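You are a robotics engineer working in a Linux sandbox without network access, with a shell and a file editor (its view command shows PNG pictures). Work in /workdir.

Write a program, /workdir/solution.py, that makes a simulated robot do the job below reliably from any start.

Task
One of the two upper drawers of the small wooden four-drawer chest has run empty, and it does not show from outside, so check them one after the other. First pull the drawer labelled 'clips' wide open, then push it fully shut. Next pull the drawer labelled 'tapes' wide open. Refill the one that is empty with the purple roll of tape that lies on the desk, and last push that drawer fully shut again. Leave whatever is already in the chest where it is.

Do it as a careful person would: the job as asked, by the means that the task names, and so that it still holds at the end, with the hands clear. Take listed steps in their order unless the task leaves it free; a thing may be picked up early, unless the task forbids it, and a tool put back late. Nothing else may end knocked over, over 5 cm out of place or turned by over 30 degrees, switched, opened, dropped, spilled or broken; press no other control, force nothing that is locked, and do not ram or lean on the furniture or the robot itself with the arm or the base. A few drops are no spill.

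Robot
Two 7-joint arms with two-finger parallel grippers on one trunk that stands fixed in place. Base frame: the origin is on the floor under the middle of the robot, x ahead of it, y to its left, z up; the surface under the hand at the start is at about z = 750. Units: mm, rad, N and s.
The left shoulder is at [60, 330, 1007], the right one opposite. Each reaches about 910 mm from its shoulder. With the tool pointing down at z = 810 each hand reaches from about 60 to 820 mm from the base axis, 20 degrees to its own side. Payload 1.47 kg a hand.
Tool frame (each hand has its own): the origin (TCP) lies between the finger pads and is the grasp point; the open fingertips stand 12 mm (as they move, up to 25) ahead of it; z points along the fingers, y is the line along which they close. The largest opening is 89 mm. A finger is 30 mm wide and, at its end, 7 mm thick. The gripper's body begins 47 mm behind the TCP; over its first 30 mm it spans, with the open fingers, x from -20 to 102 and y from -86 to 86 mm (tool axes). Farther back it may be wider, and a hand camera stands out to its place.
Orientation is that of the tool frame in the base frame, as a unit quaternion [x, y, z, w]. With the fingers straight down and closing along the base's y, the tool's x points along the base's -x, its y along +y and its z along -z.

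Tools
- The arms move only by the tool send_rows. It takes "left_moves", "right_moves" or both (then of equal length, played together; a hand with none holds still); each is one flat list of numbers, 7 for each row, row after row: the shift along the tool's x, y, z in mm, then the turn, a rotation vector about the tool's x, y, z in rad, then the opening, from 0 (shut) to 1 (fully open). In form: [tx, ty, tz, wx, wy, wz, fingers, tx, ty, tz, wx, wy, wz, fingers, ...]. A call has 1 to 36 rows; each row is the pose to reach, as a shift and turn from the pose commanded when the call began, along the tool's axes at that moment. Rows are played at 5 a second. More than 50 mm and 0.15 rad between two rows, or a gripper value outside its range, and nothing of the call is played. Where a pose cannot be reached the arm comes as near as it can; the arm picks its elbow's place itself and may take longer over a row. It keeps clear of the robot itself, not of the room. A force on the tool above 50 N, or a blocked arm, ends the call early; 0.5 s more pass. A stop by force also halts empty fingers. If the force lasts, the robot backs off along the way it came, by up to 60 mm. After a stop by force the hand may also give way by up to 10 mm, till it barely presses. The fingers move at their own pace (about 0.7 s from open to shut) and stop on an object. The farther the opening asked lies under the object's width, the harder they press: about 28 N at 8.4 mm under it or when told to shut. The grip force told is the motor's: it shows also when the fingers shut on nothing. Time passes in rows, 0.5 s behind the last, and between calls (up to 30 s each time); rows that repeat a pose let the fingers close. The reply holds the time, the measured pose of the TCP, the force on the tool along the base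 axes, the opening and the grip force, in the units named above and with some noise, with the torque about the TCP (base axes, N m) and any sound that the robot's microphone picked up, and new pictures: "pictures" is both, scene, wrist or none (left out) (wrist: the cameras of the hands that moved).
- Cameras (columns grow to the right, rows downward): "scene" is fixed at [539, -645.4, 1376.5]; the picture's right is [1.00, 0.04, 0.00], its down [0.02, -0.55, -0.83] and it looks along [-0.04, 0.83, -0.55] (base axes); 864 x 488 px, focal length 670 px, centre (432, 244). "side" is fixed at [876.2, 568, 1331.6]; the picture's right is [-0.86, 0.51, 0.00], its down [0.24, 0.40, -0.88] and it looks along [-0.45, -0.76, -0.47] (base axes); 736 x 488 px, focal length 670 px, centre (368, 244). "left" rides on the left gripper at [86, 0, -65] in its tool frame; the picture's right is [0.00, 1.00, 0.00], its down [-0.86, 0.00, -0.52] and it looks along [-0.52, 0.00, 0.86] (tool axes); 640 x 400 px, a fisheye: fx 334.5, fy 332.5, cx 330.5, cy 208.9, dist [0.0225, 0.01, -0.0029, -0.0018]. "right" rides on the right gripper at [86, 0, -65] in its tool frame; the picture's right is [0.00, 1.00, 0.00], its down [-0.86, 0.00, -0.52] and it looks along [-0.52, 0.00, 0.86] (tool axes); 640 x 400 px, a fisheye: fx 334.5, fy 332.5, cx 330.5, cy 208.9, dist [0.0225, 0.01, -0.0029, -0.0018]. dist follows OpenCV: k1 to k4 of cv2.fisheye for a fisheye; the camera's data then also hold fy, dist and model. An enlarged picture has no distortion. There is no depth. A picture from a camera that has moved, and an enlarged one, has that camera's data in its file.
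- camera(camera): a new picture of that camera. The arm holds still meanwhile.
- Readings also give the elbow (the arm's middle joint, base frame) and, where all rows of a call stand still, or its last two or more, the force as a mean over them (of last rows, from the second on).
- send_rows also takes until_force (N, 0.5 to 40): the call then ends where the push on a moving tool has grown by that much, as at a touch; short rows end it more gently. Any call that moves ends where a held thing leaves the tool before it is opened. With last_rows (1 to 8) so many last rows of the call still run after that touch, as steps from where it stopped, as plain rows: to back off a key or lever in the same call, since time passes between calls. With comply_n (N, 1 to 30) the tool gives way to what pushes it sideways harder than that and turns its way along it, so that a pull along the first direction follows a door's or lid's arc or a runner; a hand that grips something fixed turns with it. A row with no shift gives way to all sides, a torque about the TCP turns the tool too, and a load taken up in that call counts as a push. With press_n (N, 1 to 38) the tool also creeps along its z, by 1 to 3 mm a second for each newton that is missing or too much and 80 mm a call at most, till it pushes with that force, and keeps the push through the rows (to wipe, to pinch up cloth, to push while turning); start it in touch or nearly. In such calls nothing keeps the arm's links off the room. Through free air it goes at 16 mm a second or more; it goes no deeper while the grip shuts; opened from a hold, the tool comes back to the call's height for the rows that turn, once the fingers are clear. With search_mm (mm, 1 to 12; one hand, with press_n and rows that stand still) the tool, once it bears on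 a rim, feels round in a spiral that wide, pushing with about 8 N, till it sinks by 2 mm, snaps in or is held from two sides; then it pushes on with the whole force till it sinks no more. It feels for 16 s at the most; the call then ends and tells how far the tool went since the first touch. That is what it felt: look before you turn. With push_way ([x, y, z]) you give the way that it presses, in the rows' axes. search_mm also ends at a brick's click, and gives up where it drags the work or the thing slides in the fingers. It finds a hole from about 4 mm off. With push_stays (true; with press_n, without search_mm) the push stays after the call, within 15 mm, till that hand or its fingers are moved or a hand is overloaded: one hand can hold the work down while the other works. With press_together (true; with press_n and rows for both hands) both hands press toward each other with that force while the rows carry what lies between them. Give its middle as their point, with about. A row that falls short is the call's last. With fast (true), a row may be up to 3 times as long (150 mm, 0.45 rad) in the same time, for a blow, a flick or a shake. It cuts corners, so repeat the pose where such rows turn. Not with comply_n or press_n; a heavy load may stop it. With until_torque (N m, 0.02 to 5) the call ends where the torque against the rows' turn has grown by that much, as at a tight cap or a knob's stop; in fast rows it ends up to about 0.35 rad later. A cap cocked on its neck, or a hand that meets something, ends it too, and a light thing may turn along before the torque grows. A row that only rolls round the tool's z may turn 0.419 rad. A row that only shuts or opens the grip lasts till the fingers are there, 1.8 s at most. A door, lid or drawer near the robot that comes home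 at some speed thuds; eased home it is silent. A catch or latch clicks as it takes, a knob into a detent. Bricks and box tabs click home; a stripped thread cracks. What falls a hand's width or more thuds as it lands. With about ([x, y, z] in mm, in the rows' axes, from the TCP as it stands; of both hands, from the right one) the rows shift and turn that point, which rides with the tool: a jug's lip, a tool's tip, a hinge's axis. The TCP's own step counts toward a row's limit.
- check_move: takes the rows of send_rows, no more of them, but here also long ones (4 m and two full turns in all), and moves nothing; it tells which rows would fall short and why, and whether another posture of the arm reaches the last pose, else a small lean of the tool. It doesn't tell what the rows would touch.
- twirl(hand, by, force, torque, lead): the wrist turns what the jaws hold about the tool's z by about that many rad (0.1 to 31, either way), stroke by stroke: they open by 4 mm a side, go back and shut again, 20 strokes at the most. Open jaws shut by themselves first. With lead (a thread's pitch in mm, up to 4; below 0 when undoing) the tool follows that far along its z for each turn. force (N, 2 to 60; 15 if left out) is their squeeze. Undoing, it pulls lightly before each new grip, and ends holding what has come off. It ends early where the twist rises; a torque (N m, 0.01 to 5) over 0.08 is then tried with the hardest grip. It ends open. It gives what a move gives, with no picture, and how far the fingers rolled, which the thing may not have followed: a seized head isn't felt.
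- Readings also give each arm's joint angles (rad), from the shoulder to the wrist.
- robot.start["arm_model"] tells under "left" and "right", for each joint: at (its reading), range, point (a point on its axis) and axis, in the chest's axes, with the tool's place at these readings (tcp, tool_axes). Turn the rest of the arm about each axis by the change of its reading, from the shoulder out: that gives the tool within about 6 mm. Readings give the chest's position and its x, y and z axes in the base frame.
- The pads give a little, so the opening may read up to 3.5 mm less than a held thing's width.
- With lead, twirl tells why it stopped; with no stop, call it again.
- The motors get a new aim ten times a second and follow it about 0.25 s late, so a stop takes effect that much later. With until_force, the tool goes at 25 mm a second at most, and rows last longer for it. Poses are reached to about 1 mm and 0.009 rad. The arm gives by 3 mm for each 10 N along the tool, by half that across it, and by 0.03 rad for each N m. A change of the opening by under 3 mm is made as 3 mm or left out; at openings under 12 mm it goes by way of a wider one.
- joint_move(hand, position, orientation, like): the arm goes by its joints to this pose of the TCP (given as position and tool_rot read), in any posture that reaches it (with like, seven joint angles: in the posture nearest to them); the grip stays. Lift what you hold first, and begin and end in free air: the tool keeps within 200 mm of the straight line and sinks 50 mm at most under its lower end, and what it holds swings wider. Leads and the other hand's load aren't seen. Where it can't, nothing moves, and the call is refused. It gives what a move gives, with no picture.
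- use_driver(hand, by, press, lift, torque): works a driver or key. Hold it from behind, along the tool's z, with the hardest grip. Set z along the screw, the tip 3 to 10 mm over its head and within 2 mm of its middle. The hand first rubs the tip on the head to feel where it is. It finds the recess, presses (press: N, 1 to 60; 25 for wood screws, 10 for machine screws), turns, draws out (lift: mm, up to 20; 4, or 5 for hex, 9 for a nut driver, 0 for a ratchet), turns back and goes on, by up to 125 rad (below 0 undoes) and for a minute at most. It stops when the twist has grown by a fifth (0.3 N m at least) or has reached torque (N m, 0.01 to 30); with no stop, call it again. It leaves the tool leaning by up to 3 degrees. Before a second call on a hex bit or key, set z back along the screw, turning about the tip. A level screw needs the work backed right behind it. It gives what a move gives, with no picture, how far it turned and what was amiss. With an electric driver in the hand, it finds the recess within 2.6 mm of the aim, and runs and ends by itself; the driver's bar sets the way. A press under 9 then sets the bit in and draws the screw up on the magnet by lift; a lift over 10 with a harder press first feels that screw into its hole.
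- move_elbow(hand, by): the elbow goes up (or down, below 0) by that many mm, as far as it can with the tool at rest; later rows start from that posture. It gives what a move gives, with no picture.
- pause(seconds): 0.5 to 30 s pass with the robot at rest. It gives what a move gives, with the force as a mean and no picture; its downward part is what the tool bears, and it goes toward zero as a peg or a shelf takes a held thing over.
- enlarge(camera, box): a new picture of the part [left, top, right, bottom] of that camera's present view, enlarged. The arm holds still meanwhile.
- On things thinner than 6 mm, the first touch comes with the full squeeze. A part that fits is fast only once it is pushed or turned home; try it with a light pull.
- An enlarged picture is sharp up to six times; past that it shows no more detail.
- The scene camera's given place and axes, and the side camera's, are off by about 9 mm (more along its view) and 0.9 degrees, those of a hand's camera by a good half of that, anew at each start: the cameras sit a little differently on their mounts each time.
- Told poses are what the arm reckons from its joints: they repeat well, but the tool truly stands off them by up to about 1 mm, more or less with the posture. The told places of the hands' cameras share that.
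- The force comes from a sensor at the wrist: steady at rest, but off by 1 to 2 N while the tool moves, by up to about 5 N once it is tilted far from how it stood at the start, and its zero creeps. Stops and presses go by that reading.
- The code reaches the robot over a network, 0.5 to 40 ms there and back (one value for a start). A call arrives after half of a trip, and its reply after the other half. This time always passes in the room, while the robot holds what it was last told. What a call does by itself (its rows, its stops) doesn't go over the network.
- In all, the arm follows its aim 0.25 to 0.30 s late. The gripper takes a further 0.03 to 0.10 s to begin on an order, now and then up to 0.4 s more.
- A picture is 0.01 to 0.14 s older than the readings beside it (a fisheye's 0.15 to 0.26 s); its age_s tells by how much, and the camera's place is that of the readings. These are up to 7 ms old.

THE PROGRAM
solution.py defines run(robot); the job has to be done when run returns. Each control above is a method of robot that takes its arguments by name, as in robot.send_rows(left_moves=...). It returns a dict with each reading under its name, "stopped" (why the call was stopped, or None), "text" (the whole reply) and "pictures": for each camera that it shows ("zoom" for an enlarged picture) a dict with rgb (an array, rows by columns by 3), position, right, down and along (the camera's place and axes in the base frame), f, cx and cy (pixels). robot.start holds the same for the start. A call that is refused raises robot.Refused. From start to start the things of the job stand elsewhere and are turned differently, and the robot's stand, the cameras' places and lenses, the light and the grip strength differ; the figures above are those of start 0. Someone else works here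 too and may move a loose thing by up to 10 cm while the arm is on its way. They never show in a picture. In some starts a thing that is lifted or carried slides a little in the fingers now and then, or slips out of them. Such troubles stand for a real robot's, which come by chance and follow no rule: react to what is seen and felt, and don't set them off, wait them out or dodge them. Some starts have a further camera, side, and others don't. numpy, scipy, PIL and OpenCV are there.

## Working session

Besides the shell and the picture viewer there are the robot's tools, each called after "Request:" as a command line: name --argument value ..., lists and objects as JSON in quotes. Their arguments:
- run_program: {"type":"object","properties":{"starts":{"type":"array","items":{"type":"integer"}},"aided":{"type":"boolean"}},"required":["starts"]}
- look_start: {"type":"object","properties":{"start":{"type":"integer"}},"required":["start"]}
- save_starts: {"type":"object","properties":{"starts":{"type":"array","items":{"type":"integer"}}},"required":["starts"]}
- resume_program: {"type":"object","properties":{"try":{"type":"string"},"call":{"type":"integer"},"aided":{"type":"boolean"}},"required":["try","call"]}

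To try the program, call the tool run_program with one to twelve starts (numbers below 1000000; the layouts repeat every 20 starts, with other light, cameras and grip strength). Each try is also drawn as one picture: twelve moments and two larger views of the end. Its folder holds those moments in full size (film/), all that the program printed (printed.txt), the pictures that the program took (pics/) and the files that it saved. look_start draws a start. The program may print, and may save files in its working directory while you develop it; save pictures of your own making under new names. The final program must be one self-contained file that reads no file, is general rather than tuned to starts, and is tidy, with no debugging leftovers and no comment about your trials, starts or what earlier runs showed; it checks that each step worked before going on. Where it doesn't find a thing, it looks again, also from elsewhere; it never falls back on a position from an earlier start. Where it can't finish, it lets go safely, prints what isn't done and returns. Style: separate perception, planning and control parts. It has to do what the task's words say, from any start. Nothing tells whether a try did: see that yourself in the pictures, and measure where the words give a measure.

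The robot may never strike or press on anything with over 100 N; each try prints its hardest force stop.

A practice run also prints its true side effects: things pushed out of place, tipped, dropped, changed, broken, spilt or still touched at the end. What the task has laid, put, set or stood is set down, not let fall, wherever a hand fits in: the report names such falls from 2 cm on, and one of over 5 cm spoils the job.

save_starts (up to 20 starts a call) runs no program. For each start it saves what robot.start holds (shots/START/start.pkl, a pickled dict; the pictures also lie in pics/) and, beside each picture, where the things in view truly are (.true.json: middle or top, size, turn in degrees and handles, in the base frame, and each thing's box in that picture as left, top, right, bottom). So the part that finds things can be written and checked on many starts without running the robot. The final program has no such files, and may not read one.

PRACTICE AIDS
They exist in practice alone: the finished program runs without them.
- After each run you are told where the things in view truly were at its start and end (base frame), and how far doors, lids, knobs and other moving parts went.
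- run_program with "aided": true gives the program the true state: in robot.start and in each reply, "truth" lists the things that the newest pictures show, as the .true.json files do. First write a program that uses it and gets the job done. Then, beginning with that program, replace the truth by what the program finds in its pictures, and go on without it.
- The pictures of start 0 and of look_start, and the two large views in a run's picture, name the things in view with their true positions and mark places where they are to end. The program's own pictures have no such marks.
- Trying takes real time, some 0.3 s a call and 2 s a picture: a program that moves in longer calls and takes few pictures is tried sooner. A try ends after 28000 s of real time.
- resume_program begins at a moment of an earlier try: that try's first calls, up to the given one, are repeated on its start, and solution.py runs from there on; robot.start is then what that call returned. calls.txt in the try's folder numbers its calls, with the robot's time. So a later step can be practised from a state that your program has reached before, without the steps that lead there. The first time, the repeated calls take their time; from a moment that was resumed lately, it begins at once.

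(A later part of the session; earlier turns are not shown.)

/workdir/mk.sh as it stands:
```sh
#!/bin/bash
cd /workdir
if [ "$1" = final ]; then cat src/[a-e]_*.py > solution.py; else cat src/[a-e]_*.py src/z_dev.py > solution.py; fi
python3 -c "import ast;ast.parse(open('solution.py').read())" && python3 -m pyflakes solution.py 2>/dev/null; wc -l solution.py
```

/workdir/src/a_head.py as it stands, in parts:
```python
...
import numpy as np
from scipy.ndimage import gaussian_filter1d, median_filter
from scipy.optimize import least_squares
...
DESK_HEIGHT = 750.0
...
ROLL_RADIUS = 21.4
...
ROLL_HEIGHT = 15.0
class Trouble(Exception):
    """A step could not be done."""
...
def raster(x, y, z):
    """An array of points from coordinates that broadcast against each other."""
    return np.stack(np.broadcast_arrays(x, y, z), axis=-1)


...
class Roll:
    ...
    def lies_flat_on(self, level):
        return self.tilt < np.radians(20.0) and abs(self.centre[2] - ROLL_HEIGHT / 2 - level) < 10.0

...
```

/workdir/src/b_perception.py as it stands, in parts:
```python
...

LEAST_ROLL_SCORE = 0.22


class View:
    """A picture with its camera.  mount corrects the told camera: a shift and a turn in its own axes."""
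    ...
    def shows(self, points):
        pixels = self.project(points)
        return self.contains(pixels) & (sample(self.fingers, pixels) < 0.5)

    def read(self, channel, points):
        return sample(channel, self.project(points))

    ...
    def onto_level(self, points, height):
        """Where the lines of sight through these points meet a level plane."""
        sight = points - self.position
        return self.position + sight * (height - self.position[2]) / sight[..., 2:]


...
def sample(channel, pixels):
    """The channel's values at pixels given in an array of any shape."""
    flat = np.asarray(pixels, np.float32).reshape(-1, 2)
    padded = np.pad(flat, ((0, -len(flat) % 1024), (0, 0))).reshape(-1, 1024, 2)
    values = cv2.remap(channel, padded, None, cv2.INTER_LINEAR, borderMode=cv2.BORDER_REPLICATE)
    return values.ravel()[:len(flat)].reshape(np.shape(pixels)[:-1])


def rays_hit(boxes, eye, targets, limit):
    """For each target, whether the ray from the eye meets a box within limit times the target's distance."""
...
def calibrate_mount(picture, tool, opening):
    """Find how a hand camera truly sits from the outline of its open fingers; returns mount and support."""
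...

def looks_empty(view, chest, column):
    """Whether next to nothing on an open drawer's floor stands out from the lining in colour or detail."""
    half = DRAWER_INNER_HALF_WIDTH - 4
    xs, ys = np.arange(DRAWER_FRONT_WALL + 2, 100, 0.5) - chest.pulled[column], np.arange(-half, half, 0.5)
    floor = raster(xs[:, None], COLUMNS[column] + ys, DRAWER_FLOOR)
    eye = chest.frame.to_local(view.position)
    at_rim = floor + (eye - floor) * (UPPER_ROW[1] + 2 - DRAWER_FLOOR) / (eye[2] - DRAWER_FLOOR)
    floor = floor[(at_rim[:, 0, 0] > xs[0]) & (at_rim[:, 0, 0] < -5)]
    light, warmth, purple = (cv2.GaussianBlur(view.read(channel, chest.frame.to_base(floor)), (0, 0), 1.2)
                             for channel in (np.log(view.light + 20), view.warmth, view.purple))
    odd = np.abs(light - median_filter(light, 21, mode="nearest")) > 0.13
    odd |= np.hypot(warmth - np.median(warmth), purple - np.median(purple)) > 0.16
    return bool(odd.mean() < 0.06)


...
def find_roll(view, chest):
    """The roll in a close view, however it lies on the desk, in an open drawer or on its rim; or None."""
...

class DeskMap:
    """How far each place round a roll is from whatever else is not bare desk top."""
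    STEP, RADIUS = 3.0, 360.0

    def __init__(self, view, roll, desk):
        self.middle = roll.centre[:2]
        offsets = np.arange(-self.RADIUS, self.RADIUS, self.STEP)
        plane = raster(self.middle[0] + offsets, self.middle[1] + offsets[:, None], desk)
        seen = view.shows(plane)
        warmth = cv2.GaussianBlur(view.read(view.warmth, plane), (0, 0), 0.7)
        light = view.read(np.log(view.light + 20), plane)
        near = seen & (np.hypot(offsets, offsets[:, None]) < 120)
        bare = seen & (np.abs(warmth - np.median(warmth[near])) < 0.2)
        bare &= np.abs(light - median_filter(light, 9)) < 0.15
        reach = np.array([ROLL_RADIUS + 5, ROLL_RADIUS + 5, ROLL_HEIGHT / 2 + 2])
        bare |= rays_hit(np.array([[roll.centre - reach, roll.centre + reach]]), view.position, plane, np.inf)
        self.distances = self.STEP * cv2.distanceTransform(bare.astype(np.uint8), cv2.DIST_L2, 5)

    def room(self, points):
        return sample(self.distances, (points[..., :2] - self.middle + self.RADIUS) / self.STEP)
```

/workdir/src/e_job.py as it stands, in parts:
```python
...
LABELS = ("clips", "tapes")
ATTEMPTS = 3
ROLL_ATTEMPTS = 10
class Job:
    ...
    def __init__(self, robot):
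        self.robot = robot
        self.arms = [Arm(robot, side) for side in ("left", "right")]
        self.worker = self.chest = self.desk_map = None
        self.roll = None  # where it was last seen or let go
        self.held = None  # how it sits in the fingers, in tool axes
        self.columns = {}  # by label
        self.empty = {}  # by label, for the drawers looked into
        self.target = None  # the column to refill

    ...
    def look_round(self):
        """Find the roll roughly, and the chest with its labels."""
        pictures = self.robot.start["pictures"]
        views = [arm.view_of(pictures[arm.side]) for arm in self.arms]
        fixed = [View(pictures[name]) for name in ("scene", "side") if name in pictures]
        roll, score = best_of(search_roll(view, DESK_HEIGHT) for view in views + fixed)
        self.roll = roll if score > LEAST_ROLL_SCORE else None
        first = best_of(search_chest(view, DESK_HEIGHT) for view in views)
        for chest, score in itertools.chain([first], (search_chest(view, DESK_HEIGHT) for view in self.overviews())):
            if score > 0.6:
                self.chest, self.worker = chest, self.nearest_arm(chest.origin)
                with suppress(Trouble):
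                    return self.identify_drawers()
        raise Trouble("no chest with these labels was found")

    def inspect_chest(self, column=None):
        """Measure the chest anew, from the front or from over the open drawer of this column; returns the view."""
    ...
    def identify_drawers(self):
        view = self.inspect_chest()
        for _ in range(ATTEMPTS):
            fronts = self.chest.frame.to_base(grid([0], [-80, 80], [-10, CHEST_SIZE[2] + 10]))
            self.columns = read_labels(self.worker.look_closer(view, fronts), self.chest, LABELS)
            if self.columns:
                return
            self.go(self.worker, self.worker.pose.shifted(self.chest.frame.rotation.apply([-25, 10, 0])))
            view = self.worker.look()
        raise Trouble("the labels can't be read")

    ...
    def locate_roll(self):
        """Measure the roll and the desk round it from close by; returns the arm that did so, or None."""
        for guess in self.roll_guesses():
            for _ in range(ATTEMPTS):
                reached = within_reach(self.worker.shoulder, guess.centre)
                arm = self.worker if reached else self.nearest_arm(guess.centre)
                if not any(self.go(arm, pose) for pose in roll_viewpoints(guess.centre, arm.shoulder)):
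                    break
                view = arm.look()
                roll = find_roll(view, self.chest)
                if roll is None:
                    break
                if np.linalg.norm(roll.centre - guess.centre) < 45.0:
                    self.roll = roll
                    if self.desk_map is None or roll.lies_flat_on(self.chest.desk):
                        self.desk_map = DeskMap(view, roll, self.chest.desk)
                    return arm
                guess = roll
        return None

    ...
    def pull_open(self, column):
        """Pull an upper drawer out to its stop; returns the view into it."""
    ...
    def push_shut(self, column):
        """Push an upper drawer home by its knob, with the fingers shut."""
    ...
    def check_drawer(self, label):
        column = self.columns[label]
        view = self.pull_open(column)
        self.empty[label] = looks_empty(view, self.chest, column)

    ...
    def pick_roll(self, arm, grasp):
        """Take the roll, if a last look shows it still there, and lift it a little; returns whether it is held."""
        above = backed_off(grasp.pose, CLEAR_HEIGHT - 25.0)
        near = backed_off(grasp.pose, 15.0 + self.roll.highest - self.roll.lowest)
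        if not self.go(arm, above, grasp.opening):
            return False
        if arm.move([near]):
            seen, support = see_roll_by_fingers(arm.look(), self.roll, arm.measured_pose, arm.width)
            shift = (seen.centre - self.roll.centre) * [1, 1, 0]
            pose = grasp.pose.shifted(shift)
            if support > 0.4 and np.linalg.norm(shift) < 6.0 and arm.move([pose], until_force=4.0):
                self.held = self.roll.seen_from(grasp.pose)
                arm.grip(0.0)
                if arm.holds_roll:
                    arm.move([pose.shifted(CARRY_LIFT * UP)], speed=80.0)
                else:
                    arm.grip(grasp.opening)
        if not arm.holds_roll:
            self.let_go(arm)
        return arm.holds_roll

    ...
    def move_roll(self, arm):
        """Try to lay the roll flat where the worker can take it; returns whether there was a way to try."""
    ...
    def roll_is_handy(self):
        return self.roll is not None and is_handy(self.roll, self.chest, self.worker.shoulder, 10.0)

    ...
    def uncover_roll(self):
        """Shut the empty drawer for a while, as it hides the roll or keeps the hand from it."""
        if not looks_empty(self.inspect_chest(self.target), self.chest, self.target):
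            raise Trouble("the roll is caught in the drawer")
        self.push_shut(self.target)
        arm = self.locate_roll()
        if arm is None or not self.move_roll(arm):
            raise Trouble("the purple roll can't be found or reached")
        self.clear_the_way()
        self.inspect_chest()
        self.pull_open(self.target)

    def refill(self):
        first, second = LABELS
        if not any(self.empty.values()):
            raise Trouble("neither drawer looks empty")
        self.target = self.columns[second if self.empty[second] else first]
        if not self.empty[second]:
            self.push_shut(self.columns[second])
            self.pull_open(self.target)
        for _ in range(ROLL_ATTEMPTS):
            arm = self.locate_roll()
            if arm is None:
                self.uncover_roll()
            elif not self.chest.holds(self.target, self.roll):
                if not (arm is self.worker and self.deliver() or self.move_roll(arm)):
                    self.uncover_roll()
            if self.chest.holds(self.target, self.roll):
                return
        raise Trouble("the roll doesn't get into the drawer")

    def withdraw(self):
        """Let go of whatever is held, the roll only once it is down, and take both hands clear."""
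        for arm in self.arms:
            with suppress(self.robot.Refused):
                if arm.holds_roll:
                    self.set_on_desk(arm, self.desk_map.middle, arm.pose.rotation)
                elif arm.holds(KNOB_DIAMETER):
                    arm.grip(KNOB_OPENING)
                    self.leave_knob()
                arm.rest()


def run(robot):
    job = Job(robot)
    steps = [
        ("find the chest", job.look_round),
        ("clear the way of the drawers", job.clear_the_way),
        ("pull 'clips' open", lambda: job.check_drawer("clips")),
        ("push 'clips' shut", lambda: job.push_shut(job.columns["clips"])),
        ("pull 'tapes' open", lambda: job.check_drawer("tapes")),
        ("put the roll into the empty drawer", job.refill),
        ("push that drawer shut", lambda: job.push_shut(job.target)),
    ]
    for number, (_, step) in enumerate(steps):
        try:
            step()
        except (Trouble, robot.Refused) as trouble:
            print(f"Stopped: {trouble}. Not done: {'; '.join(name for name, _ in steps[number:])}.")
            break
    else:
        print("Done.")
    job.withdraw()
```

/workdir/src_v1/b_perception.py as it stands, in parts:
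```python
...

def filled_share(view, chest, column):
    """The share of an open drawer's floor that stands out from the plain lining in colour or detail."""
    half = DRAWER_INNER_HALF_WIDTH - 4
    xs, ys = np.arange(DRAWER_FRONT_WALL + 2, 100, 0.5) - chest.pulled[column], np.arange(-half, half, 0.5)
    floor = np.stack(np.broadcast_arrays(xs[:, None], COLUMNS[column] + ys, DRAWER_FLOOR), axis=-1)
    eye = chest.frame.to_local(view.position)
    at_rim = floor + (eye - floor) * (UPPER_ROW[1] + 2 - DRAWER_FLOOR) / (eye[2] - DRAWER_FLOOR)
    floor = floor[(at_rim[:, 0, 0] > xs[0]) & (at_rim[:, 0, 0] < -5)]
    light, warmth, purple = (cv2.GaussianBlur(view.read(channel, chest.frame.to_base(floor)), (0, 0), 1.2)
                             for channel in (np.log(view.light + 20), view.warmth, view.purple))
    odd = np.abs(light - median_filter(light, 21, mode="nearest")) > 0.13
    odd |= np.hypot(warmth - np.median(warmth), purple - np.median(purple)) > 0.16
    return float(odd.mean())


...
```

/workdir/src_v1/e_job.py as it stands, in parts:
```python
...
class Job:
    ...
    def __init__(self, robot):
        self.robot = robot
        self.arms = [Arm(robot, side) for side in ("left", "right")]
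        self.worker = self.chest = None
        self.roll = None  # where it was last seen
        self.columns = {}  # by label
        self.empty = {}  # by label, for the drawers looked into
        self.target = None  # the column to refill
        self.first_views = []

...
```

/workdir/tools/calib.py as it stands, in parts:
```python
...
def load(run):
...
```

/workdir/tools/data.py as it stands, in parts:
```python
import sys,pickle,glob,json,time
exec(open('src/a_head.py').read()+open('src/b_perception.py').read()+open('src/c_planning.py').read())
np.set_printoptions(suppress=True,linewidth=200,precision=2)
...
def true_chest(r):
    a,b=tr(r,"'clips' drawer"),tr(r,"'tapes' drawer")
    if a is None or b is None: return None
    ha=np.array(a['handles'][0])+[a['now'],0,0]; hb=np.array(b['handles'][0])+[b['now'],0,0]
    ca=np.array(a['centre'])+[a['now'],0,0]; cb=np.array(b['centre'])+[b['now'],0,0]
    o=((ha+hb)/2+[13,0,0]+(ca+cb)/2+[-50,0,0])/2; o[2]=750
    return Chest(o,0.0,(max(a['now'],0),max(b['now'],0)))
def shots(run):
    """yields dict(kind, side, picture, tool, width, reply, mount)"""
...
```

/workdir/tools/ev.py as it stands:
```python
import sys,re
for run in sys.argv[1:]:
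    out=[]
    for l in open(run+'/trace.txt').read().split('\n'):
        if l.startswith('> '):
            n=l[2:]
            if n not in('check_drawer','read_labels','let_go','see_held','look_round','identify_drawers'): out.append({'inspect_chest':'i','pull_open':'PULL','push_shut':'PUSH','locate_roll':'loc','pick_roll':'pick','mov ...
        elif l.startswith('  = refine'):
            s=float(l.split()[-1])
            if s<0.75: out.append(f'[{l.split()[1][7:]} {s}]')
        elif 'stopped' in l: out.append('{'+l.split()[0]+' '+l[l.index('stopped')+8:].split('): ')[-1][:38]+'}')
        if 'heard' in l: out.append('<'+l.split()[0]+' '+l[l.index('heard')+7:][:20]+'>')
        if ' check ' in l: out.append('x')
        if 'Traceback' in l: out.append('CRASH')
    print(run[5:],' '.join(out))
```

```bash
cd /workdir && python3 tools/ev.py runs/014_start*; for s in 10 16; do awk '/> refill/{f=1} f' runs/014_start$s/trace.txt | grep -E "find_roll|refine_roll|camera|^> (move_roll|uncover|deliver|locate)|check" | head -24 | cut -c1-190; echo; done
```

```text
014_start0 i clr loc pick desk loc i PULL i PUSH <#48 thud> i PULL i refill loc deliver pick in i PUSH i withdraw
014_start10 i clr loc pick desk loc i PULL i PUSH i PULL i refill loc deliver move uncover_roll i PUSH i loc move pick desk [roll 0.71] clr i PULL i loc deliver pick in i PUSH i withdraw
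014_start13 i clr loc pick desk loc i PULL i PUSH <#48 thud> i PULL i refill loc deliver pick in i PUSH <#96 thud> i withdraw
014_start16 i clr loc move pick desk [roll 0.72] i loc pick desk loc i PULL i PUSH i PULL i refill loc deliver move uncover_roll i PUSH i loc move pick desk [roll 0.6] clr i PULL i loc deliver pick in i PUSH <#166 thud> i withdraw
014_start19 i clr loc pick desk {#20 the held thing left the tool; the comm} loc i PULL i PUSH i PULL i refill loc deliver move uncover_roll i PUSH i loc move pick desk [roll 0.67] clr i PULL i loc deliver pick in i PUSH <#139 thud> i withdraw
014_start2 i clr loc pick desk loc i PULL i PUSH <#48 thud> i PULL i refill loc deliver move uncover_roll i PUSH <#76 thud> i loc move pick desk [roll 0.65] clr i PULL i loc deliver pick in i PUSH <#143 thud> i withdraw
> locate_roll
    #68 camera right [("'clips", 0.0, [703.0, -90.0, 817.0]), ("'tapes", 90.0, [612.0, -22.0, 817.0]), ('plum w', 0, [588.0, 6.0, 758.0]), ('small ', 0, [712.0, -55.0, 799.0])]
  = refine_roll Roll[584.7   4.3 764.7] tilt9 0.90
  = find_roll Roll[589.2   5.4 757.2] tilt0
> deliver
> move_roll
> uncover_roll
    #72 camera right [("'clips", 0.0, [703.0, -90.0, 817.0]), ("'tapes", 90.0, [612.0, -22.0, 817.0]), ('plum w', 0, [588.0, 6.0, 758.0]), ('small ', 0, [712.0, -55.0, 799.0])]
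    #81 camera right [("'clips", 0.0, [705.0, -90.0, 817.0]), ("'tapes", 0.0, [705.0, -21.0, 817.0]), ('plum w', 0, [588.0, 6.0, 758.0]), ('small ', 0, [714.0, -55.0, 799.0])]
> locate_roll
    #85 camera right [("'clips", 0.0, [705.0, -90.0, 817.0]), ("'tapes", 0.0, [705.0, -21.0, 817.0]), ('plum w', 0, [588.0, 6.0, 758.0]), ('small ', 0, [714.0, -55.0, 799.0])]
  = refine_roll Roll[586.4   5.1 761.6] tilt7 0.93
  = find_roll Roll[588.8   5.7 757.6] tilt0
> move_roll
    #91 camera right [("'clips", 0.0, [705.0, -90.0, 817.0]), ("'tapes", 0.0, [705.0, -21.0, 817.0]), ('plum w', 0, [588.0, 6.0, 758.0]), ('small ', 0, [714.0, -55.0, 799.0])]
  = refine_roll Roll[587.    6.4 758.5] tilt5 0.80
    #97 camera right [("'clips", 0.0, [705.0, -90.0, 817.0]), ("'tapes", 0.0, [705.0, -21.0, 817.0]), ('plum w', 1, [529.0, 65.0, 795.0]), ('small ', 0, [714.0, -55.0, 799.0])]
  = refine_roll Roll[528.1  65.6 795.6] tilt3 0.71
    #104 camera right [("'clips", 0.0, [705.0, -90.0, 817.0]), ("'tapes", 0.0, [705.0, -21.0, 817.0]), ('plum w', 0, [530.0, 65.0, 758.0]), ('small ', 0, [714.0, -55.0, 799.0])]
    #115 camera right [("'clips", 0.1, [705.0, -90.0, 817.0]), ("'tapes", 90.0, [615.0, -21.0, 817.0]), ('plum w', 0, [530.0, 65.0, 758.0]), ('small ', 0, [714.0, -55.0, 799.0])]
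> locate_roll
    #119 camera right [("'clips", 0.1, [705.0, -90.0, 817.0]), ("'tapes", 90.0, [615.0, -21.0, 817.0]), ('plum w', 0, [530.0, 65.0, 758.0]), ('small ', 0, [714.0, -55.0, 799.0])]
  = refine_roll Roll[529.3  64.  760.6] tilt4 0.88
  = find_roll Roll[531.1  64.7 757.4] tilt0

> locate_roll
    #91 camera right [("'clips", 0.0, [803.0, -189.0, 817.0]), ("'tapes", 90.0, [713.0, -121.0, 817.0]), ('plum w', 0, [657.0, -137.0, 758.0]), ('small ', 0, [812.0, -155.0, 799.0])]
  = refine_roll Roll[ 656.1 -136.9  759.6] tilt7 0.93
  = find_roll Roll[ 657.2 -136.9  757.7] tilt0
> deliver
> move_roll
> uncover_roll
    #95 camera right [("'clips", 0.0, [803.0, -189.0, 817.0]), ("'tapes", 90.0, [713.0, -121.0, 817.0]), ('plum w', 0, [657.0, -137.0, 758.0]), ('small ', 0, [812.0, -155.0, 799.0])]
    #104 camera right [("'clips", 0.0, [804.0, -189.0, 817.0]), ("'tapes", -0.0, [804.0, -120.0, 817.0]), ('plum w', 0, [657.0, -137.0, 758.0]), ('small ', 0, [814.0, -155.0, 799.0])]
> locate_roll
    #108 camera right [("'clips", 0.0, [804.0, -189.0, 817.0]), ("'tapes", -0.0, [804.0, -120.0, 817.0]), ('plum w', 0, [657.0, -137.0, 758.0]), ('small ', 0, [814.0, -155.0, 799.0])]
  = refine_roll Roll[ 656.2 -137.   759.7] tilt7 0.95
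  = find_roll Roll[ 657.3 -137.   757.8] tilt0
> move_roll
    #114 camera right [("'clips", 0.0, [804.0, -189.0, 817.0]), ("'tapes", -0.0, [804.0, -120.0, 817.0]), ('plum w', 0, [657.0, -137.0, 758.0]), ('small ', 0, [814.0, -155.0, 799.0])]
  = refine_roll Roll[ 656.7 -135.9  758.8] tilt5 0.85
    #120 camera right [("'clips", 0.0, [804.0, -189.0, 817.0]), ("'tapes", -0.0, [804.0, -120.0, 817.0]), ('plum w', 0, [578.0, -58.0, 794.0]), ('small ', 0, [814.0, -155.0, 799.0])]
  = refine_roll Roll[577.6 -56.6 795.1] tilt5 0.60
    #127 camera right [("'clips", 0.0, [804.0, -189.0, 817.0]), ("'tapes", -0.0, [804.0, -120.0, 817.0]), ('plum w', 0, [577.0, -58.0, 758.0]), ('small ', 0, [814.0, -155.0, 799.0])]
    #138 camera right [("'clips", 0.1, [804.0, -189.0, 817.0]), ("'tapes", 90.0, [714.0, -120.0, 817.0]), ('plum w', 0, [577.0, -58.0, 758.0]), ('small ', 0, [813.0, -155.0, 799.0])]
> locate_roll
    #142 camera right [("'clips", 0.1, [804.0, -189.0, 817.0]), ("'tapes", 90.0, [714.0, -120.0, 817.0]), ('plum w', 0, [577.0, -58.0, 758.0]), ('small ', 0, [813.0, -155.0, 799.0])]
  = refine_roll Roll[576.9 -58.6 759.9] tilt7 0.93
  = find_roll Roll[578.1 -58.5 757.9] tilt0
```

```bash
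cd /workdir && python3 - <<'E'
a=open('src/a_head.py').read()
a=a.replace("ROLL_HEIGHT / 2 - level) < 10.0","ROLL_HEIGHT / 2 - level) < 15.0")
open('src/a_head.py','w').write(a)
b=open('src/b_perception.py').read()
b=b.replace('def looks_empty(','def filled_share(').replace(
 '"""Whether next to nothing on an open drawer\'s floor stands out from the lining in colour or detail."""',
 '"""The share of an open drawer\'s floor that stands out from the plain lining in colour or detail."""').replace(
 'return bool(odd.mean() < 0.06)','return float(odd.mean())')
b=b.replace("LEAST_ROLL_SCORE = 0.22\n","LEAST_ROLL_SCORE = 0.22\nEMPTY_SHARE = 0.06\n")
open('src/b_perception.py','w').write(b)
e=open('src/e_job.py').read()
e=e.replace("self.empty = {}  # by label, for the drawers looked into","self.filled = {}  # by label, the share of the floor that is covered")
e=e.replace("self.empty[label] = looks_empty(view, self.chest, column)","self.filled[label] = filled_share(view, self.chest, column)")
e=e.replace("if not looks_empty(self.inspect_chest(self.target), self.chest, self.target):","if filled_share(self.inspect_chest(self.target), self.chest, self.target) > EMPTY_SHARE:")
e=e.replace('''        for _ in range(ATTEMPTS):
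            arm = self.locate_roll()
            if arm is None or self.roll_is_handy() or not self.move_roll(arm) or self.roll_is_handy():
                break
''','''        for _ in range(ATTEMPTS + 1):
            arm = self.locate_roll()
            if arm is None or self.roll_is_handy() or not self.move_roll(arm):
                break
''')
old=e[e.index('    def refill(self):'):e.index('        for _ in range(ROLL_ATTEMPTS):')]
e=e.replace(old,'''    def choose_drawer(self):
        """Settle which drawer is the empty one, and leave that one open."""
        first, second = LABELS
        label = second if self.filled[second] < max(self.filled[first], EMPTY_SHARE) else first
        if self.filled[label] > 2 * EMPTY_SHARE:
            raise Trouble("neither drawer looks empty")
        self.target = self.columns[label]
        if label == first:
            self.push_shut(self.columns[second])
            self.pull_open(self.target)

    def refill(self):
''')
e=e.replace('''        ("put the roll into the empty drawer", job.refill),''','''        ("tell which drawer is empty", job.choose_drawer),
        ("put the roll into it", job.refill),''')
open('src/e_job.py','w').write(e)
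z=open('src/z_dev.py').read().replace('looks_empty','filled_share'); open('src/z_dev.py','w').write(z)
E
cat > tools/margins.py <<'E'
import sys,glob,re,collections,numpy as np
st=collections.defaultdict(list)
for run in sys.argv[1:]:
    try: L=open(run+'/trace.txt').read().split('\n')
    except OSError: continue
    ctx='';prev=''
    for i,l in enumerate(L):
        if l.startswith('> '): ctx=l[2:]
        if l.startswith('  = '):
            w=l.split(); n=w[1]
            if n=='refine_chest':
                nxt=L[i+1] if i+1<len(L) else ''
                st['chest_hover' if 'still_stands' in nxt else 'chest'].append(float(w[-1]))
            if n=='filled_share': st['filled' if float(w[-1])>0.06 else 'empty'].append(float(w[-1]))
            if n=='refine_roll': st['roll_'+ctx].append(float(w[-1]))
            if n=='calibrate_mount': st['mount'].append(float(w[-1]))
            if n=='still_stands': st['stands'].append(w[-1]=='True')
for k,v in st.items(): print(k,len(v),np.round(np.sort(v)[:7].astype(float),2),'med %.2f max %.2f'%(np.median(np.array(v,float)),max(v)))
E
python3 tools/margins.py runs/01[0-4]_*; python3 - <<'E'
import json,glob,collections
c=collections.defaultdict(list)
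for s in range(20):
    for f in sorted(glob.glob(f'/workdir/shots/{s}/pics/*.true.json')):
        t=json.load(open(f)); t=t if isinstance(t,list) else t.get('things',t)
        d=[x for x in t if x['name']=="'tapes' drawer" and 'centre' in x]; r=[x for x in t if x['name'].startswith('plum')]
        if d and r: c[(round(d[0]['centre'][0]-50),round((d[0]['centre'][1]-34.5)/5)*5)].append((s,r[0]['centre'][:2])); break
for k in sorted(c): print(k,c[k])
E
```

```text
mount 64 [0.89 0.9  0.92 0.94 0.94 0.95 0.95] med 0.98 max 1.00
chest 196 [0.74 0.75 0.76 0.77 0.79 0.79 0.81] med 0.97 max 1.00
filled 8 [0.18 0.19 0.19 0.19 0.19 0.19 0.2 ] med 0.19 max 0.20
empty 20 [0. 0. 0. 0. 0. 0. 0.] med 0.00 max 0.00
roll_locate_roll 91 [0.71 0.82 0.83 0.84 0.84 0.84 0.84] med 0.91 max 1.00
roll_pick_roll 67 [0.03 0.06 0.06 0.07 0.12 0.12 0.19] med 0.87 max 1.00
roll_see_held 36 [0.32 0.6  0.65 0.65 0.67 0.67 0.71] med 0.96 max 1.00
roll_inspect_chest 25 [0.88 0.9  0.91 0.92 0.93 0.93 0.94] med 0.96 max 1.00
chest_hover 10 [0.78 0.79 0.79 0.8  0.8  0.8  0.81] med 0.80 max 0.81
stands 10 [1. 1. 1. 1. 1. 1. 1.] med 1.00 max 1.00
(651, -105) [(2, [381.0, 113.0]), (8, [350.0, 265.0]), (9, [448.0, 284.0]), (12, [430.0, 303.0])]
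(651, -55) [(3, [557.0, -32.0]), (5, [510.0, 186.0]), (10, [419.0, -19.0])]
(701, -155) [(13, [464.0, 15.0])]
(701, -105) [(0, [445.0, 101.0]), (1, [464.0, 154.0]), (4, [538.0, 185.0]), (7, [402.0, 202.0]), (11, [524.0, 292.0]), (14, [551.0, -54.0]), (15, [524.0, -94.0]), (17, [560.0, -16.0]), (19, [429.0, 20.0])]
(701, -55) [(6, [430.0, 217.0])]
(751, -155) [(16, [667.0, 20.0])]
(751, -55) [(18, [620.0, 329.0])]
```

```bash
cd /workdir && python3 tools/margins.py runs/01[34]_* | head -2; cat > tools/dm.py <<'E'
exec(open('tools/data.py').read())
ims=[]
for run in sys.argv[1:]:
    chest=None
    for sh in shots(run):
        chest=true_chest(sh['reply']) or chest
        if sh['kind']=='camera' and 'search_roll' in [f[0] for f in sh['fns']] and sh['width']>87:
            m,_=calibrate_mount(sh['picture'],sh['tool'],sh['width']); v=View(sh['picture'],m)
            r=find_roll(v,chest)
            if r is None: continue
            d=DeskMap(v,r,750.0); o=np.arange(-360,360,3.0)
            plane=raster(r.centre[0]+o,r.centre[1]+o[:,None],750.0)
            im=np.dstack([v.read(v.rgb[...,k].astype(np.float32),plane) for k in range(3)])
            im[d.distances==0]=im[d.distances==0]*0.5+[120,0,0]; im[d.distances>49]=im[d.distances>49]*0.7+[0,60,0]
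            ims.append(cv2.resize(np.rot90(im.astype(np.uint8))[:,::-1],None,fx=1.3,fy=1.3)); break
cv2.imwrite('m.png',np.hstack(ims)[...,::-1])
E
python3 tools/dm.py runs/014_start16 runs/010_start9 runs/014_start19 runs/010_start4
```

```text
mount 24 [0.94 0.95 0.95 0.97 0.97 0.97 0.97] med 0.98 max 1.00
chest 99 [0.84 0.85 0.89 0.89 0.92 0.92 0.92] med 0.97 max 1.00
```

View /workdir/m.png

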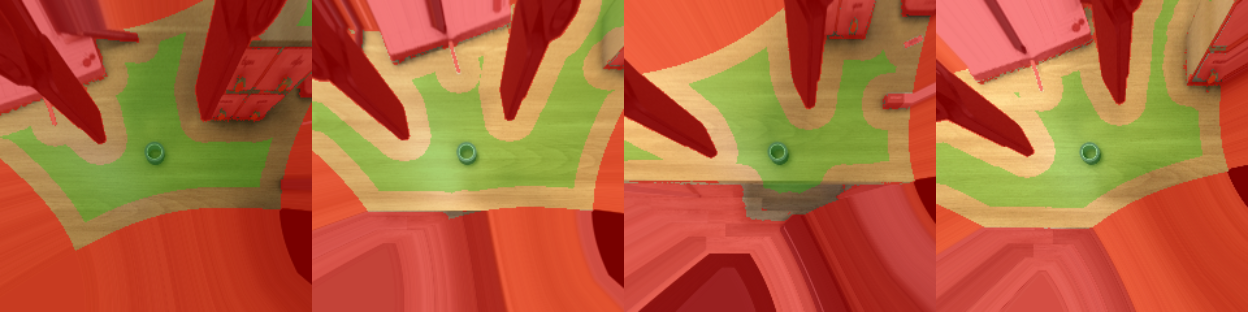

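```bash
cd /workdir && python3 - <<'E'
b=open('src/b_perception.py').read()
b=b[:b.index('class DeskMap:')]+'''class DeskMap:
    """Where the desk top is bare, as the newest view of each place has shown it."""
    STEP = 3.0

    def __init__(self):
        self.plane = raster(np.arange(150, 1050, self.STEP), np.arange(-700, 800, self.STEP)[:, None], DESK_HEIGHT)
        self.bare = np.zeros(self.plane.shape[:2], bool)
        self.distances = np.zeros(self.bare.shape, np.float32)

    def update(self, view, roll=None):
        """Take in a view whose middle is mostly desk; the roll, if given, doesn't count as clutter."""
        aim = view.onto_level(view.position + view.axes[:, 2], DESK_HEIGHT)
        off_middle = np.linalg.norm(self.plane - aim, axis=-1)
        seen = view.shows(self.plane) & (off_middle < 400.0)
        warmth = cv2.GaussianBlur(view.read(view.warmth, self.plane), (0, 0), 0.7)
        edges = cv2.morphologyEx(view.read(np.log(view.light + 20), self.plane), cv2.MORPH_GRADIENT, np.ones((3, 3)))
        bare = (np.abs(warmth - np.median(warmth[seen & (off_middle < 150.0)])) < 0.2) & (edges < 0.18)
        if roll is not None:
            reach = np.array([ROLL_RADIUS, ROLL_RADIUS, ROLL_HEIGHT / 2]) + 8.0
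            bare |= rays_hit(np.array([[roll.centre - reach, roll.centre + reach]]), view.position, self.plane, np.inf)
        self.bare[seen] = bare[seen]
        _, patches = cv2.connectedComponents(self.bare.astype(np.uint8), connectivity=4)
        desk = self.bare & (patches == np.bincount(patches[self.bare], minlength=1).argmax())
        self.distances = self.STEP * cv2.distanceTransform(desk.astype(np.uint8), cv2.DIST_L2, 5)

    def room(self, points):
        """How far these places are from whatever is not bare desk top."""
        return sample(self.distances, (points[..., :2] - self.plane[0, 0, :2]) / self.STEP)


'''
open('src/b_perception.py','w').write(b)
e=open('src/e_job.py').read()
e=e.replace("self.worker = self.chest = self.desk_map = None\n","self.worker = self.chest = None\n        self.desk_map = DeskMap()\n")
e=e.replace('''        fixed = [View(''','''        for view in views:
            self.desk_map.update(view)
        fixed = [View(''')
e=e.replace('''                    if self.desk_map is None or roll.lies_flat_on(self.chest.desk):
                        self.desk_map = DeskMap(view, roll, self.chest.desk)
''','''                    if roll.lies_flat_on(self.chest.desk):
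                        self.desk_map.update(view, roll)
''')
e=e.replace("self.desk_map.middle","self.roll.centre")
e=e.replace('"""Find the roll roughly, and the chest with its labels."""','"""Map the desk, find the roll roughly, and find the chest with its labels."""')
open('src/e_job.py','w').write(e)
E
cat > tools/dm.py <<'E'
exec(open('tools/data.py').read())
ims=[]
for run in sys.argv[1:]:
    chest=None; d=DeskMap(); im=np.zeros(d.plane.shape,np.float32)
    for sh in shots(run):
        chest=true_chest(sh['reply']) or chest
        loc=sh['kind']=='camera' and 'search_roll' in [f[0] for f in sh['fns']] and sh['width']>87
        if not(loc or sh['kind']=='start'): continue
        m,_=calibrate_mount(sh['picture'],sh['tool'],sh['width']); v=View(sh['picture'],m)
        r=find_roll(v,chest) if loc else None
        if loc and r is None: continue
        d.update(v,r); s=v.shows(d.plane)
        im[s]=np.dstack([v.read(v.rgb[...,k].astype(np.float32),d.plane) for k in range(3)])[s]
        if loc: break
    im[d.distances==0]=im[d.distances==0]*0.5+[120,0,0]; im[d.distances>49]=im[d.distances>49]*0.7+[0,60,0]
    ims.append(np.rot90(im.astype(np.uint8))[20:-20,::-1][:,40:-70])
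cv2.imwrite('m.png',np.vstack([np.hstack(ims[i:i+3]) for i in range(0,len(ims),3)])[...,::-1])
E
python3 tools/dm.py runs/014_start{16,19,10,2} runs/010_start{9,4,8,12,5}
```

```text
(no output)
```

View /workdir/m.png

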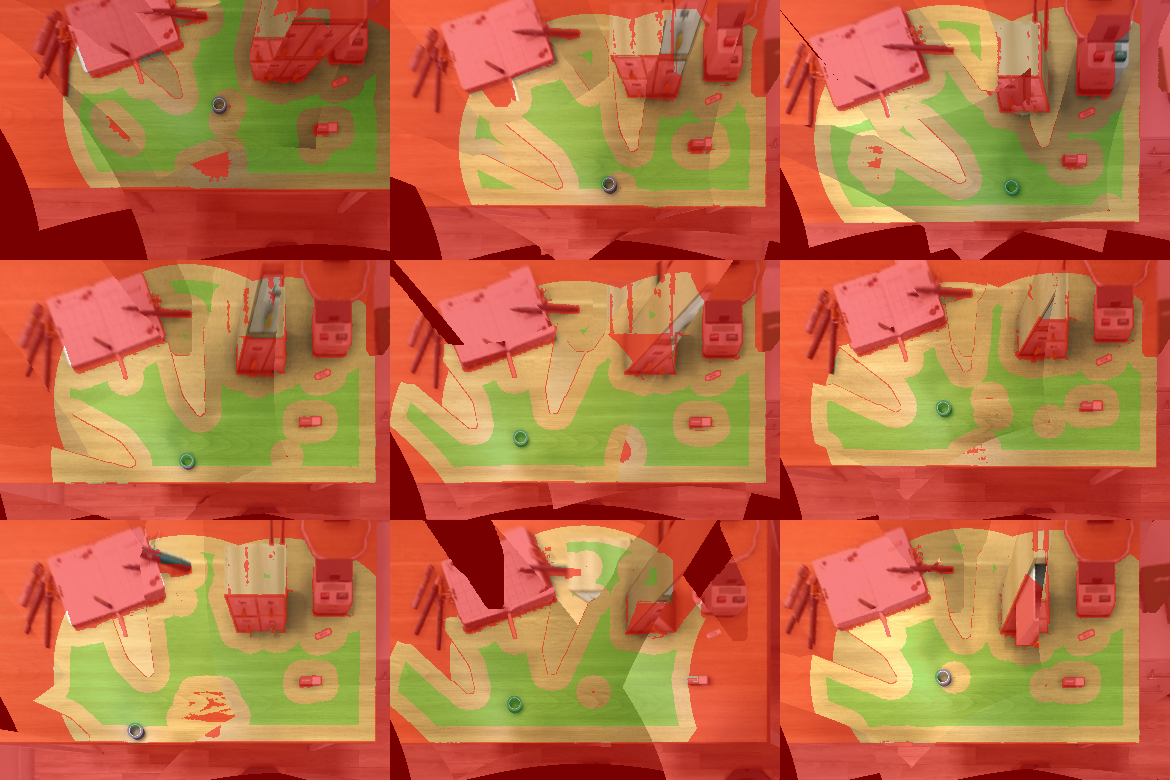

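```bash
cd /workdir && python3 - <<'E'
b=open('src/b_perception.py').read()
b=b.replace("        seen = view.shows(self.plane) & (off_middle < 400.0)\n","        seen = binary_erosion(view.shows(self.plane), iterations=3) & (off_middle < 400.0)\n")
b=b.replace("(off_middle < 150.0)])) < 0.2)","(off_middle < 150.0)])) < 0.3)")
open('src/b_perception.py','w').write(b)
a=open('src/a_head.py').read()
a=a.replace("import gaussian_filter1d, median_filter","import binary_erosion, gaussian_filter1d, median_filter")
open('src/a_head.py','w').write(a)
E
python3 tools/dm.py runs/014_start{16,19,10} runs/010_start{4,8,12}; ./mk.sh
```

```text
1445 solution.py
```

View /workdir/m.png

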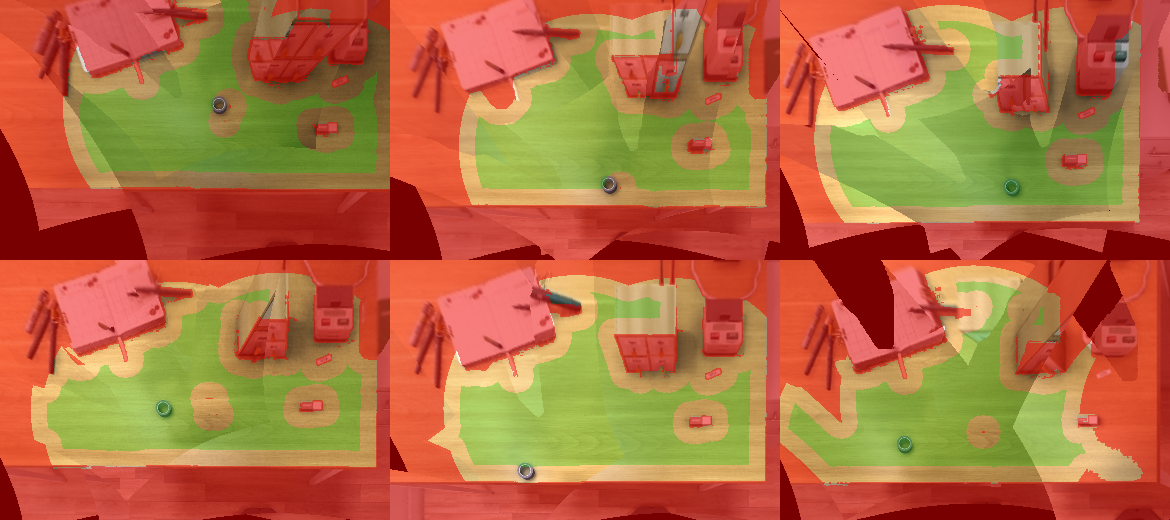

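```bash
cd /workdir && sed -i 's|ROLL_HEIGHT / 2\]) + 8.0|ROLL_HEIGHT / 2]) + 12.0|' src/b_perception.py && ./mk.sh
```

```text
1445 solution.py
```

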